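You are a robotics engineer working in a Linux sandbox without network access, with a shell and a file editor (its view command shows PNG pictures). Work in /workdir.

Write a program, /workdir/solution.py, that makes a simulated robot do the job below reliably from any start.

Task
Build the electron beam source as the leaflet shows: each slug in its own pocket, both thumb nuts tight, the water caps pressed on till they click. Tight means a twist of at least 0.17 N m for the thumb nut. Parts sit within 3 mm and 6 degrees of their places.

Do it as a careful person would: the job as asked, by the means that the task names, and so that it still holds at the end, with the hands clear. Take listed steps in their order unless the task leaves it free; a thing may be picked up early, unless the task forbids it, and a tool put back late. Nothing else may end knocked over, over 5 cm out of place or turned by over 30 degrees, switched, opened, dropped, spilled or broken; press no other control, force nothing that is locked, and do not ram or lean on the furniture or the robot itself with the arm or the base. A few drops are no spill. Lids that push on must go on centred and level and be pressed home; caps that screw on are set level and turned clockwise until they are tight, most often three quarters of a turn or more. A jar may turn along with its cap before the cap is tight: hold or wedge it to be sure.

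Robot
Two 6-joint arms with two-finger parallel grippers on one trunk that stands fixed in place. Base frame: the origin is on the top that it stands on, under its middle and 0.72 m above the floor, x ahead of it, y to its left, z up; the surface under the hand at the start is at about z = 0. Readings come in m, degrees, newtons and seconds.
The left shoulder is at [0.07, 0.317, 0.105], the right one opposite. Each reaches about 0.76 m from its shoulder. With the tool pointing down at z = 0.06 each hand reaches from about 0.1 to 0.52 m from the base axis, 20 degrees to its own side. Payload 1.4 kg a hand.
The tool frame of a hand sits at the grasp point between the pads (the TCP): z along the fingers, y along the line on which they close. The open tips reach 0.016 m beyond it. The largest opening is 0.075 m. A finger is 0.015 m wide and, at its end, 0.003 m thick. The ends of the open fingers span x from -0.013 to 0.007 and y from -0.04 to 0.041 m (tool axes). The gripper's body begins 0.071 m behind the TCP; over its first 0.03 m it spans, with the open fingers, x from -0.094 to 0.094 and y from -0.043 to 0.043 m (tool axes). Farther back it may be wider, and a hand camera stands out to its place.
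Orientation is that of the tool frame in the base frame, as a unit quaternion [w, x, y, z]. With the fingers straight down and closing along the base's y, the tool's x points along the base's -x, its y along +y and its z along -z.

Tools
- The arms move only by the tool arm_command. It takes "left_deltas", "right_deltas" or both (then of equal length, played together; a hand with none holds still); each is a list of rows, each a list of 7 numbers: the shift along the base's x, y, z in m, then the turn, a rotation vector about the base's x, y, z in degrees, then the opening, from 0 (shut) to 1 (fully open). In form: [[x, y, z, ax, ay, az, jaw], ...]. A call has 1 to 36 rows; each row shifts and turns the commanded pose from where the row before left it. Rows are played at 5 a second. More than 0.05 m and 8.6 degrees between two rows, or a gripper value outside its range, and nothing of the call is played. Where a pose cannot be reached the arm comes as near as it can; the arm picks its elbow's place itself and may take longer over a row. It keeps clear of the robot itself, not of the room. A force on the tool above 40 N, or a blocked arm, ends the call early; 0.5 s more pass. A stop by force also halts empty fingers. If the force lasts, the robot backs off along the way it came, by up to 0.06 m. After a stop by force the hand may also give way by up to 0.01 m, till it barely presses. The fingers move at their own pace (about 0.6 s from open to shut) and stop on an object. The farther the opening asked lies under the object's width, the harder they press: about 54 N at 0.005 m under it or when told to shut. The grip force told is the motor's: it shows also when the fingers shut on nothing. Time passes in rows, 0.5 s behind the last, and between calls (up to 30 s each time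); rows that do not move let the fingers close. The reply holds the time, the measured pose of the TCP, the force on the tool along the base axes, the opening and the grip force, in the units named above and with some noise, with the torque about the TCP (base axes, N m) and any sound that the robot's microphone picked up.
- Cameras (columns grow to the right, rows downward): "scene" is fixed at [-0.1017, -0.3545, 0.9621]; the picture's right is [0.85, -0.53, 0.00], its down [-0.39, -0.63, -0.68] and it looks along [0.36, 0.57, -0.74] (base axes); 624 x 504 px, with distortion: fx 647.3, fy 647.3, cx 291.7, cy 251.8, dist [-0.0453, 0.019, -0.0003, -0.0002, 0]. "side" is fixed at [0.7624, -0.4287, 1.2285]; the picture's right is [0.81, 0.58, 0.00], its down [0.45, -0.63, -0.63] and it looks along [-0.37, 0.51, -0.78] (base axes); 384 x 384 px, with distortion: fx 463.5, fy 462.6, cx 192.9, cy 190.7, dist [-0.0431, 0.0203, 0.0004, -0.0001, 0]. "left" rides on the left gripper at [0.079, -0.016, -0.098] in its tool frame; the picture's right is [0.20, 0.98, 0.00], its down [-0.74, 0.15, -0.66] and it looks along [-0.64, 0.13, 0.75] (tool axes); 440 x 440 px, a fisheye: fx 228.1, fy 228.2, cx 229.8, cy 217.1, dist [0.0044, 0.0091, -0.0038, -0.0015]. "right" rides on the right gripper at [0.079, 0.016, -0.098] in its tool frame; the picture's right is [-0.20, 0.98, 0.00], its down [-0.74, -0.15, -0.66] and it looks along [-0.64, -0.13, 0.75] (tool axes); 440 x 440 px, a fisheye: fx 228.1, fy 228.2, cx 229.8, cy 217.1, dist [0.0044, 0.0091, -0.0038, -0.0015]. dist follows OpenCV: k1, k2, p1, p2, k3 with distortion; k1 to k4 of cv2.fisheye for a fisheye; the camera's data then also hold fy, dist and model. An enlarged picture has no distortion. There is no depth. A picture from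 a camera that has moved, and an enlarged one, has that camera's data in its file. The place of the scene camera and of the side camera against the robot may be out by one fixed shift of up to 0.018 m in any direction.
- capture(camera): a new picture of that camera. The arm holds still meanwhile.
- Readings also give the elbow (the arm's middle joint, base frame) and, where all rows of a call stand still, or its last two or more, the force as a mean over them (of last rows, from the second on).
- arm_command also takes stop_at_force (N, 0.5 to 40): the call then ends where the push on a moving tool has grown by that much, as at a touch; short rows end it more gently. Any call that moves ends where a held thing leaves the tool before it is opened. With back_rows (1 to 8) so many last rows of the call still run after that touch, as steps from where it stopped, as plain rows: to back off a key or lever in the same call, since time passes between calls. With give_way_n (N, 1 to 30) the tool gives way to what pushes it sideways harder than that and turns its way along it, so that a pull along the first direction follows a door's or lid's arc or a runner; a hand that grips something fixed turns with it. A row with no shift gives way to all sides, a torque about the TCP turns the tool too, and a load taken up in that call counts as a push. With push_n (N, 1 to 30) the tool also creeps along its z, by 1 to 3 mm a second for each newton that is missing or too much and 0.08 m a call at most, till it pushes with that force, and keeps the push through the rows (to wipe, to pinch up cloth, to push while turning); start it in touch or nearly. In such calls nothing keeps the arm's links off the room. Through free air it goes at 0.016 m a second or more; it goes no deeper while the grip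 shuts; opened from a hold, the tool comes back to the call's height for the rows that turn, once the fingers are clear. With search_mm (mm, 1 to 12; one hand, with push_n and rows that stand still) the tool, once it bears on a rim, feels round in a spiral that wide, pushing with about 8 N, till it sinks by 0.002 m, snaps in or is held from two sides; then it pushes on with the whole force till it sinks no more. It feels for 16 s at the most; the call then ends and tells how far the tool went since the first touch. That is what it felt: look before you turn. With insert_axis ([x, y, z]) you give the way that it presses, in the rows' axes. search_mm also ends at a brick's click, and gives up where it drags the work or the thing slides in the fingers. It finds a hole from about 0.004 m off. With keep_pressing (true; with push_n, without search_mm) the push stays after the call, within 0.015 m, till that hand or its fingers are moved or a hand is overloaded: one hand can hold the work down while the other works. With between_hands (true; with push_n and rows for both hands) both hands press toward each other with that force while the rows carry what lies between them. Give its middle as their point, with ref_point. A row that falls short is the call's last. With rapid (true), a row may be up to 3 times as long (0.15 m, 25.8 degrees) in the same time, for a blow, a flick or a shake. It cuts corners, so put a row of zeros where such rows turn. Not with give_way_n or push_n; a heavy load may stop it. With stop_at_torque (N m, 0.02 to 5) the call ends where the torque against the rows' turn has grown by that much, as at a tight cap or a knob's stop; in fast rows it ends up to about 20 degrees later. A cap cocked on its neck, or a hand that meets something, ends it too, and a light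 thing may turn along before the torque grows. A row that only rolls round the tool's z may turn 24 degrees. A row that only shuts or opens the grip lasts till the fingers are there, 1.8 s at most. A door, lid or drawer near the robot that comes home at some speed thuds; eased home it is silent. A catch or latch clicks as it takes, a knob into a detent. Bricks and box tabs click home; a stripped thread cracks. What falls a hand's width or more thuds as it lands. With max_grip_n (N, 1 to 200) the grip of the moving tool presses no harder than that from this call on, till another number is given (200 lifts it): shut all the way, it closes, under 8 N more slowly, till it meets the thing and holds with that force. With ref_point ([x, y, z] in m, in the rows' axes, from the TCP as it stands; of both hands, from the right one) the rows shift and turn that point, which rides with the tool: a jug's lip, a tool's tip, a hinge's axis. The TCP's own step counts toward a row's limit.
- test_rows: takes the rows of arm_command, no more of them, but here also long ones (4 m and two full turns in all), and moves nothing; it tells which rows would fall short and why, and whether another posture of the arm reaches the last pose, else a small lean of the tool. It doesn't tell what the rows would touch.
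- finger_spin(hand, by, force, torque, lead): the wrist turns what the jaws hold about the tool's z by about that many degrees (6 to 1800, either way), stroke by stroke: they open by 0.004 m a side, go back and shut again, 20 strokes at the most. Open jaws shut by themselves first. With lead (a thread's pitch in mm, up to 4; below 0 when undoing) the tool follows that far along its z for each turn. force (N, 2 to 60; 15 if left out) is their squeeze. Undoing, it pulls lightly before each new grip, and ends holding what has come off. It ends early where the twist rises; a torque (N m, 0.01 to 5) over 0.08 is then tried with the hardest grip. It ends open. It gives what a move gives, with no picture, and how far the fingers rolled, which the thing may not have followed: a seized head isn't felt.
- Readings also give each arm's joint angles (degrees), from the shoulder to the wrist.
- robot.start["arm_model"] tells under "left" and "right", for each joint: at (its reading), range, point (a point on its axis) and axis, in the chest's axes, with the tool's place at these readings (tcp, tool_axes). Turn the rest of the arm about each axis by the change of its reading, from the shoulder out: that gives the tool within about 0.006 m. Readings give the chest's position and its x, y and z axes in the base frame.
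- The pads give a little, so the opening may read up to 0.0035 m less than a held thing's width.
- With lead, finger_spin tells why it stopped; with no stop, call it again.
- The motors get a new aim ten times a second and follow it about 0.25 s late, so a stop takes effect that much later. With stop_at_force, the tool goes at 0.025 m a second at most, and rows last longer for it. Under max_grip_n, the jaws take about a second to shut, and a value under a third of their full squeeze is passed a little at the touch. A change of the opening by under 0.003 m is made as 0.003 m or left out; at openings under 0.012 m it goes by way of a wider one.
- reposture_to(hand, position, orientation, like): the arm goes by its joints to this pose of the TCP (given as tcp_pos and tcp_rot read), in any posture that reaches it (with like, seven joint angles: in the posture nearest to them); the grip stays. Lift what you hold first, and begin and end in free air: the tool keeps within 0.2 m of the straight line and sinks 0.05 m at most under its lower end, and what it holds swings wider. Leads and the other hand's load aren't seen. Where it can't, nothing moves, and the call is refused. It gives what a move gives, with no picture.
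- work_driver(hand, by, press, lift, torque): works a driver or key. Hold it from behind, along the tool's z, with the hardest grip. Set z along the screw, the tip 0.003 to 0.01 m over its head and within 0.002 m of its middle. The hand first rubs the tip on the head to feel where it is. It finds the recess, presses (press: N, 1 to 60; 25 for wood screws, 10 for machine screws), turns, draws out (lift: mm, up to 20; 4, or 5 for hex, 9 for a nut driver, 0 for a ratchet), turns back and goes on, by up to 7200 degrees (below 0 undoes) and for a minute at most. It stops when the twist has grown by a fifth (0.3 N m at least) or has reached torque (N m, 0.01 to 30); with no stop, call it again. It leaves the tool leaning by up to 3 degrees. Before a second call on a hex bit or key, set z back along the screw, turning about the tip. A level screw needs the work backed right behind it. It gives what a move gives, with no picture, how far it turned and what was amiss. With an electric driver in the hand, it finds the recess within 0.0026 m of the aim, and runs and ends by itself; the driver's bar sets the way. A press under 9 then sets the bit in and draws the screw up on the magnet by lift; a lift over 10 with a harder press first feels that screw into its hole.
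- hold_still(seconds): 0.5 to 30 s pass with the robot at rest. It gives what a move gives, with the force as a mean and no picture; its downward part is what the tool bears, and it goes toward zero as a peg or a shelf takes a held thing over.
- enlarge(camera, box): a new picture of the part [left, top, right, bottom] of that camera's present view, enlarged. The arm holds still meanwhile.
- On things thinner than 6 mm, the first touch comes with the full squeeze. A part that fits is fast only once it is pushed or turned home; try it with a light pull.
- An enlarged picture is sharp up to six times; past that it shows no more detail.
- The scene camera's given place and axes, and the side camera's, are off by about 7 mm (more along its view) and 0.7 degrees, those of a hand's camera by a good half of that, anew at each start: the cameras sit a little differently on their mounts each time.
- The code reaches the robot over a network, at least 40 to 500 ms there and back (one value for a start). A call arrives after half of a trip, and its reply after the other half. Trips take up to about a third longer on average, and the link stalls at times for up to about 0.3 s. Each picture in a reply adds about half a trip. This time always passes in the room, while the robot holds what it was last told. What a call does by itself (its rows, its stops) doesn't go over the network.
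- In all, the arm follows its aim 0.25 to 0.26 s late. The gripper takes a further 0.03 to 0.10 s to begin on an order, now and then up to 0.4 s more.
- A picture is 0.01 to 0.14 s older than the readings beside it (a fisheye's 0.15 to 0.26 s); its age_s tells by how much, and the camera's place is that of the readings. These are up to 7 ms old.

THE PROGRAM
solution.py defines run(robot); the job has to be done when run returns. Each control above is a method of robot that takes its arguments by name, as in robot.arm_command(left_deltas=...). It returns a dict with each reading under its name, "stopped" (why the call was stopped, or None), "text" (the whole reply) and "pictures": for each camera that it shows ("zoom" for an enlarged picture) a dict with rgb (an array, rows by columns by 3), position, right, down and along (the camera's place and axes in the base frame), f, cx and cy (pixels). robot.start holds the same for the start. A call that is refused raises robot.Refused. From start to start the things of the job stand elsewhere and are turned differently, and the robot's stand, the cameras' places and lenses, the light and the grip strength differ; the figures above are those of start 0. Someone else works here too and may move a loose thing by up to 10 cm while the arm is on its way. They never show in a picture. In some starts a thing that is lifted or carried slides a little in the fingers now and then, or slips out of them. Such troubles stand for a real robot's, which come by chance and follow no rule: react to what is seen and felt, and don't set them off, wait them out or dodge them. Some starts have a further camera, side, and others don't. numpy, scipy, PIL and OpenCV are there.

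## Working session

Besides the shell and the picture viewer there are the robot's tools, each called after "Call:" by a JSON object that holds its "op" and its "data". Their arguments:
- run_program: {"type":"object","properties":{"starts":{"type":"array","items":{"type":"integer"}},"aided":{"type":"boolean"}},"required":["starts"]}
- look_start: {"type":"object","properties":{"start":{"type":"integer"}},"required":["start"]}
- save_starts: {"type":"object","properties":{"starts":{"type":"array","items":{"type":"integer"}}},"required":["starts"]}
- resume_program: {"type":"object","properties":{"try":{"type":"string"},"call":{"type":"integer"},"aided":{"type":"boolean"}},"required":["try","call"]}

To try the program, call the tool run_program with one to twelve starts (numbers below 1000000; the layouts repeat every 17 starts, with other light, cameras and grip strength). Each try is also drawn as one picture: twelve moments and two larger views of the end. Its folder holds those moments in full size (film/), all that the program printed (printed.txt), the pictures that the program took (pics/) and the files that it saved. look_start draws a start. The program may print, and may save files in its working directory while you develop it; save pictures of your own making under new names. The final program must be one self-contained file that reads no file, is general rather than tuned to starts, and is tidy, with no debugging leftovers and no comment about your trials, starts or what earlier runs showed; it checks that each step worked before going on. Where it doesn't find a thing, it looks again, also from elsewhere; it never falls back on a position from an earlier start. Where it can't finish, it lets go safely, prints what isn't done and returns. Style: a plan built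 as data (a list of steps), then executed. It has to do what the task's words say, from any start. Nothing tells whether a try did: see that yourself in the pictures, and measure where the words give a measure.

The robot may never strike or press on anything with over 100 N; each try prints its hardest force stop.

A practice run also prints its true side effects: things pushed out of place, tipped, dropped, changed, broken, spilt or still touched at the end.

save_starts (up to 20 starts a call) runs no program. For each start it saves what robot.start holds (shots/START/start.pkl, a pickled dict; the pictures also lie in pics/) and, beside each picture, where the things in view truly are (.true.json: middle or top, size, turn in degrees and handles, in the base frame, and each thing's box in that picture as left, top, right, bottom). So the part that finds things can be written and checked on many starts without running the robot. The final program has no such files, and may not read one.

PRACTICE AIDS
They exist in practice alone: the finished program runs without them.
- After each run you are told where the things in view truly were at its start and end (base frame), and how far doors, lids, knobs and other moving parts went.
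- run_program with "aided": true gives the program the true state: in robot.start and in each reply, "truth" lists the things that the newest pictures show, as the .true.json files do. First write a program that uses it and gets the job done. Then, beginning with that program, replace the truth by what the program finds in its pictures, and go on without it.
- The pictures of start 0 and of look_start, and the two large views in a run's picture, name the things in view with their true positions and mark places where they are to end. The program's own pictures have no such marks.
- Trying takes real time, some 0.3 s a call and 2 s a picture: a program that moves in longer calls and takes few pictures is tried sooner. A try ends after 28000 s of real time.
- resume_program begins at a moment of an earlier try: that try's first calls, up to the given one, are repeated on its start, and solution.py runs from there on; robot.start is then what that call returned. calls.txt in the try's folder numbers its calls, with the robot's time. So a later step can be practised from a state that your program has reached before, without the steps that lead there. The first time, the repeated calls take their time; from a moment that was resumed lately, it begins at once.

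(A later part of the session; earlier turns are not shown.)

View /workdir/pics/a.png

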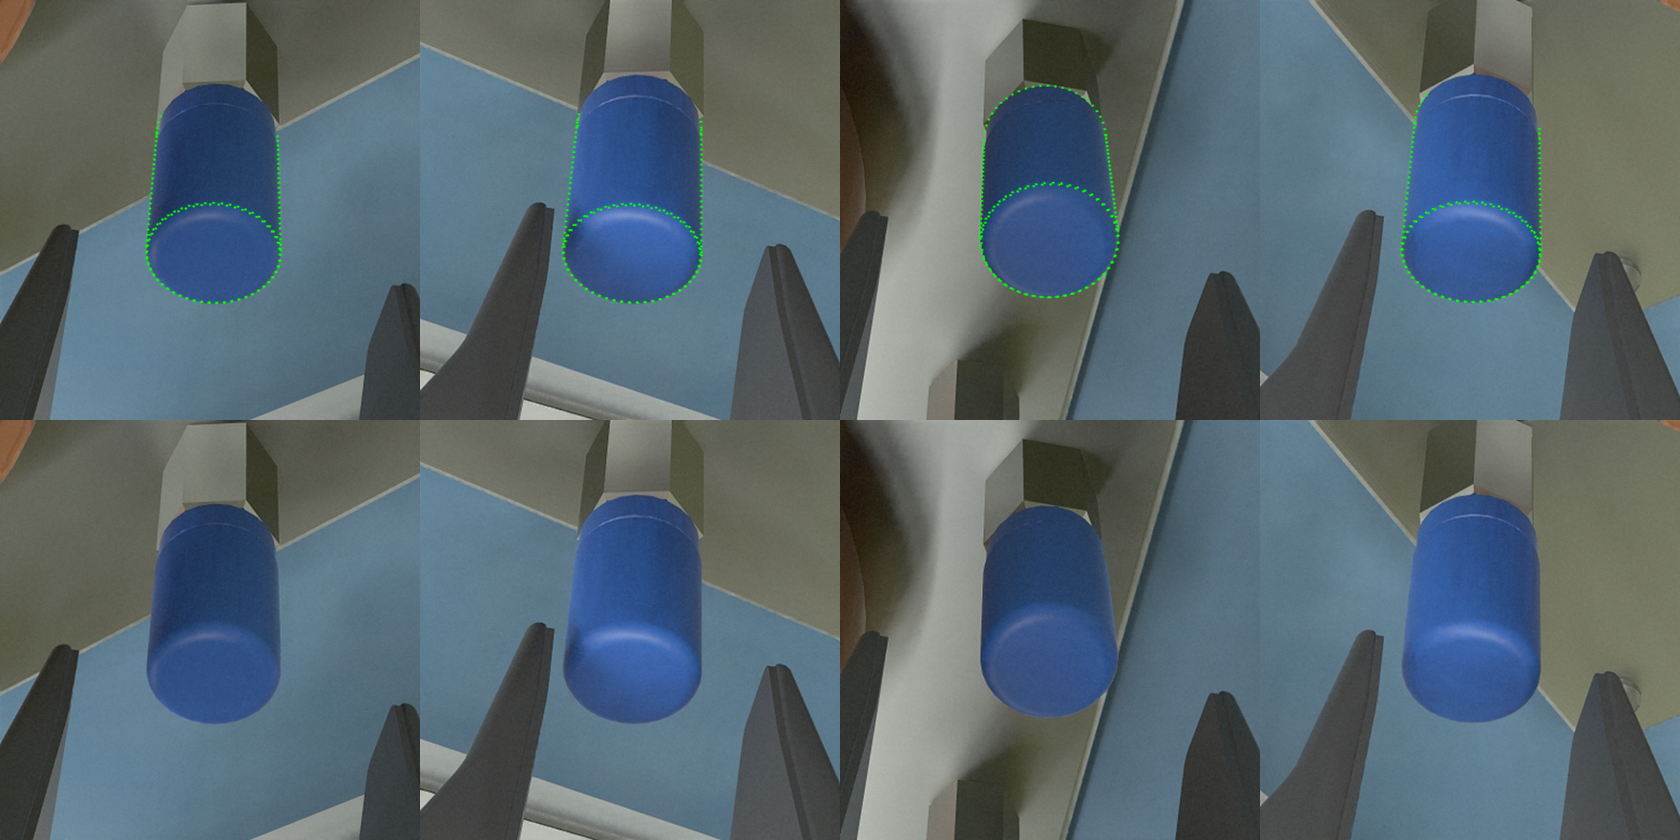

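```bash
cd /workdir; for r in 0 1 6 11; do echo == $r; grep -h "LOCATE\|GAP\|PRINT" runs/020_start$r/log.txt | grep -v "blue cap" | cut -c1-110 | awk '{$2="";print}' | head -48; done
```

```text
== 0
[66  PRINT missing {} leaflet [203.5 95.2 0. 0. 0. 3.3]
[66  PRINT grip 0.1
[70  PRINT liner: the liner was not where it had been
[98  GAP liner -0.3
[103  LOCATE liner [-0.5 -0.5 0.1 0.1 0.1 -0. ] 0.97 0.88
[132  GAP liner 4.0
[133  GAP felt liner -1.5
[138  LOCATE liner [ 0.3 -0.1 -0.1 -3.3 -0.1 0.4] 0.88 0.8
[143  PRINT liner: the left hand is held up by something
[172  GAP liner -0.4
[177  LOCATE liner [-0.3 0.2 0.2 0.2 -0.1 0.1] 0.95 0.89
[208  GAP liner 0.4
[213  LOCATE liner [ 0.1 -0.1 0.5 0. 0.1 -0. ] 0.87 0.86
[247  GAP green slug -0.3
[252  LOCATE green slug [-1. -0.4 0.3 -3. 2.4 0. ] 0.86 0.85
[282  GAP yellow slug 0.1
[287  LOCATE yellow slug [-1.2 0.2 0. -1.4 -2.5 0. ] 0.95 0.81
[312  GAP white slug -0.2
[317  LOCATE white slug [-1.1 -0.3 0.2 -0. 0.2 0. ] 0.91 0.79
[345  GAP orange slug 0.3
[350  LOCATE orange slug [-0.2 1.3 0.4 0. -0.8 -0. ] 0.86 0.76
[376  GAP cross 0.6
[381  LOCATE cross [-0.9 -0.1 0.3 0.1 0.1 0. ] 0.82 0.94
[402  GAP pole piece -0.6
[407  LOCATE pole piece [-0.4 0.1 0.3 -0.2 0.1 -0.1] 0.83 0.67
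[450  GAP pole piece -0.4
[455  LOCATE pole piece [ 1.9 1.2 -2.3 0.5 -1. -0.3] 0.74 0.62
[455  PRINT pole piece: the pole piece sits 3 mm and 1 degrees off
[486  GAP pole piece 0.0
[491  LOCATE pole piece [ 0.1 -0.6 0.2 -0.1 -0. -0.1] 0.78 0.71
[520  GAP insulator 0.9
[525  LOCATE insulator [ 0. 0.2 1.3 0.2 -0.3 -0. ] 0.95 0.83
[573  GAP insulator 0.6
[578  LOCATE insulator [-0.2 -0.4 0.6 -0. -0. 0.1] 0.89 0.84
[599  GAP emitter 0.2
[604  LOCATE emitter [ 0.4 1.2 -0.6 3.6 -0.6 0.4] 0.85 0.94
[627  GAP nut 6.2
[716  LOCATE nut [-0.2 0.3 0.7 0.6 0.5 -0.2] 0.88 0.98
[768  GAP nut 6.0
[857  LOCATE nut [-0.1 0.6 0.1 0.9 0.2 -0.2] 0.86 0.99
[1409  PRINT gave up too many tries
== 1
[55  PRINT missing {} leaflet [219.5 -44.2 0. 0. 0. 3.2]
[55  PRINT grip 0.2
[81  GAP liner 0.2
[86  LOCATE liner [-0.5 0.7 0.5 0.1 -0. -0.6] 0.94 0.9
[111  GAP liner -0.1
[116  LOCATE liner [-0.5 0.7 -0.1 0.1 0.2 -0.2] 0.92 0.9
[142  GAP liner -0.0
[147  LOCATE liner [-0.2 0.3 0.8 -0. 0.2 0.7] 0.92 0.93
[168  GAP liner 0.5
[173  LOCATE liner [-0.7 -0.4 0.5 -0.2 -0.1 0.1] 0.92 0.87
[194  GAP green slug -0.4
[199  LOCATE green slug [-0.9 -0. 0.5 -0.3 0.3 0. ] 0.86 0.77
[227  GAP yellow slug -0.8
[232  LOCATE yellow slug [-1.4 0.1 0. -0.4 1.7 -0. ] 0.91 0.83
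[232  PRINT white slug: no way is found to bring the white slug to its place
[233  PRINT white slug: no way is found to bring the white slug to its place
[234  PRINT white slug: no way is found to bring the white slug to its place
[235  PRINT white slug: no way is found to bring the white slug to its place
[236  PRINT white slug: no way is found to bring the white slug to its place
[236  PRINT white slug: no way is found to bring the white slug to its place
[236  PRINT white slug: no way is found to bring the white slug to its place
[236  PRINT white slug: no way is found to bring the white slug to its place
[236  PRINT white slug: no way is found to bring the white slug to its place
[236  PRINT white slug: no way is found to bring the white slug to its place
[236  PRINT white slug: no way is found to bring the white slug to its place
[236  PRINT white slug: no way is found to bring the white slug to its place
[236  PRINT gave up too many tries
== 6
[140  PRINT grip 0.2
[167  GAP liner 0.5
[172  LOCATE liner [ 0.7 0.4 0.7 -0. -0.3 0.1] 0.88 0.98
[200  GAP liner 0.1
[205  LOCATE liner [-0.3 -0.6 0.5 0.1 -0.1 0.1] 0.96 0.91
[210  PRINT liner: the liner was not where it had been
[236  GAP liner 0.4
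[241  LOCATE liner [-0.9 0.1 0.1 -0.1 -0.2 0. ] 0.85 0.84
[268  GAP liner 0.7
[273  LOCATE liner [-0.4 0.3 0.6 -0.1 -0.3 -0.1] 0.89 0.9
[273  PRINT green slug: no way is found to bring the green slug to its place
[276  PRINT green slug: no way is found to bring the green slug to its place
[278  PRINT green slug: no way is found to bring the green slug to its place
[278  PRINT green slug: no way is found to bring the green slug to its place
[278  PRINT green slug: no way is found to bring the green slug to its place
[278  PRINT green slug: no way is found to bring the green slug to its place
[278  PRINT green slug: no way is found to bring the green slug to its place
[278  PRINT green slug: no way is found to bring the green slug to its place
[278  PRINT green slug: no way is found to bring the green slug to its place
[278  PRINT green slug: no way is found to bring the green slug to its place
[278  PRINT green slug: no way is found to bring the green slug to its place
[278  PRINT green slug: no way is found to bring the green slug to its place
[278  PRINT gave up too many tries
== 11
[64  PRINT missing {} leaflet [216.6 27.1 0. 0. 0. 4.1]
[64  PRINT grip 0.2
[92  GAP liner 0.7
[97  LOCATE liner [-0.5 0.2 0.5 0.2 -0.2 -0.1] 0.97 0.88
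[121  GAP liner 0.5
[126  LOCATE liner [-0.1 0.8 0.4 -0.1 -0.3 -0.1] 0.96 0.88
[151  GAP liner 0.8
[156  LOCATE liner [-0.2 -0.6 1.1 -0.1 -0.4 -0.2] 0.9 0.88
[183  GAP liner 0.9
[188  LOCATE liner [ 0.4 -0.5 1. -0.1 -0. 0.1] 0.72 0.93
[214  GAP green slug 0.4
[219  LOCATE green slug [-0.5 -0.6 1.1 -0.1 0.2 0. ] 0.83 0.82
[219  PRINT yellow slug: the left arm finds no clear way
[221  PRINT yellow slug: the left arm finds no clear way
[223  PRINT yellow slug: the left arm finds no clear way
[224  PRINT yellow slug: the left arm finds no clear way
[225  PRINT yellow slug: the left arm finds no clear way
[225  PRINT yellow slug: the left arm finds no clear way
[225  PRINT yellow slug: the left arm finds no clear way
[225  PRINT yellow slug: the left arm finds no clear way
[225  PRINT yellow slug: the left arm finds no clear way
[225  PRINT yellow slug: the left arm finds no clear way
[225  PRINT yellow slug: the left arm finds no clear way
[225  PRINT yellow slug: the left arm finds no clear way
[225  PRINT gave up too many tries
```

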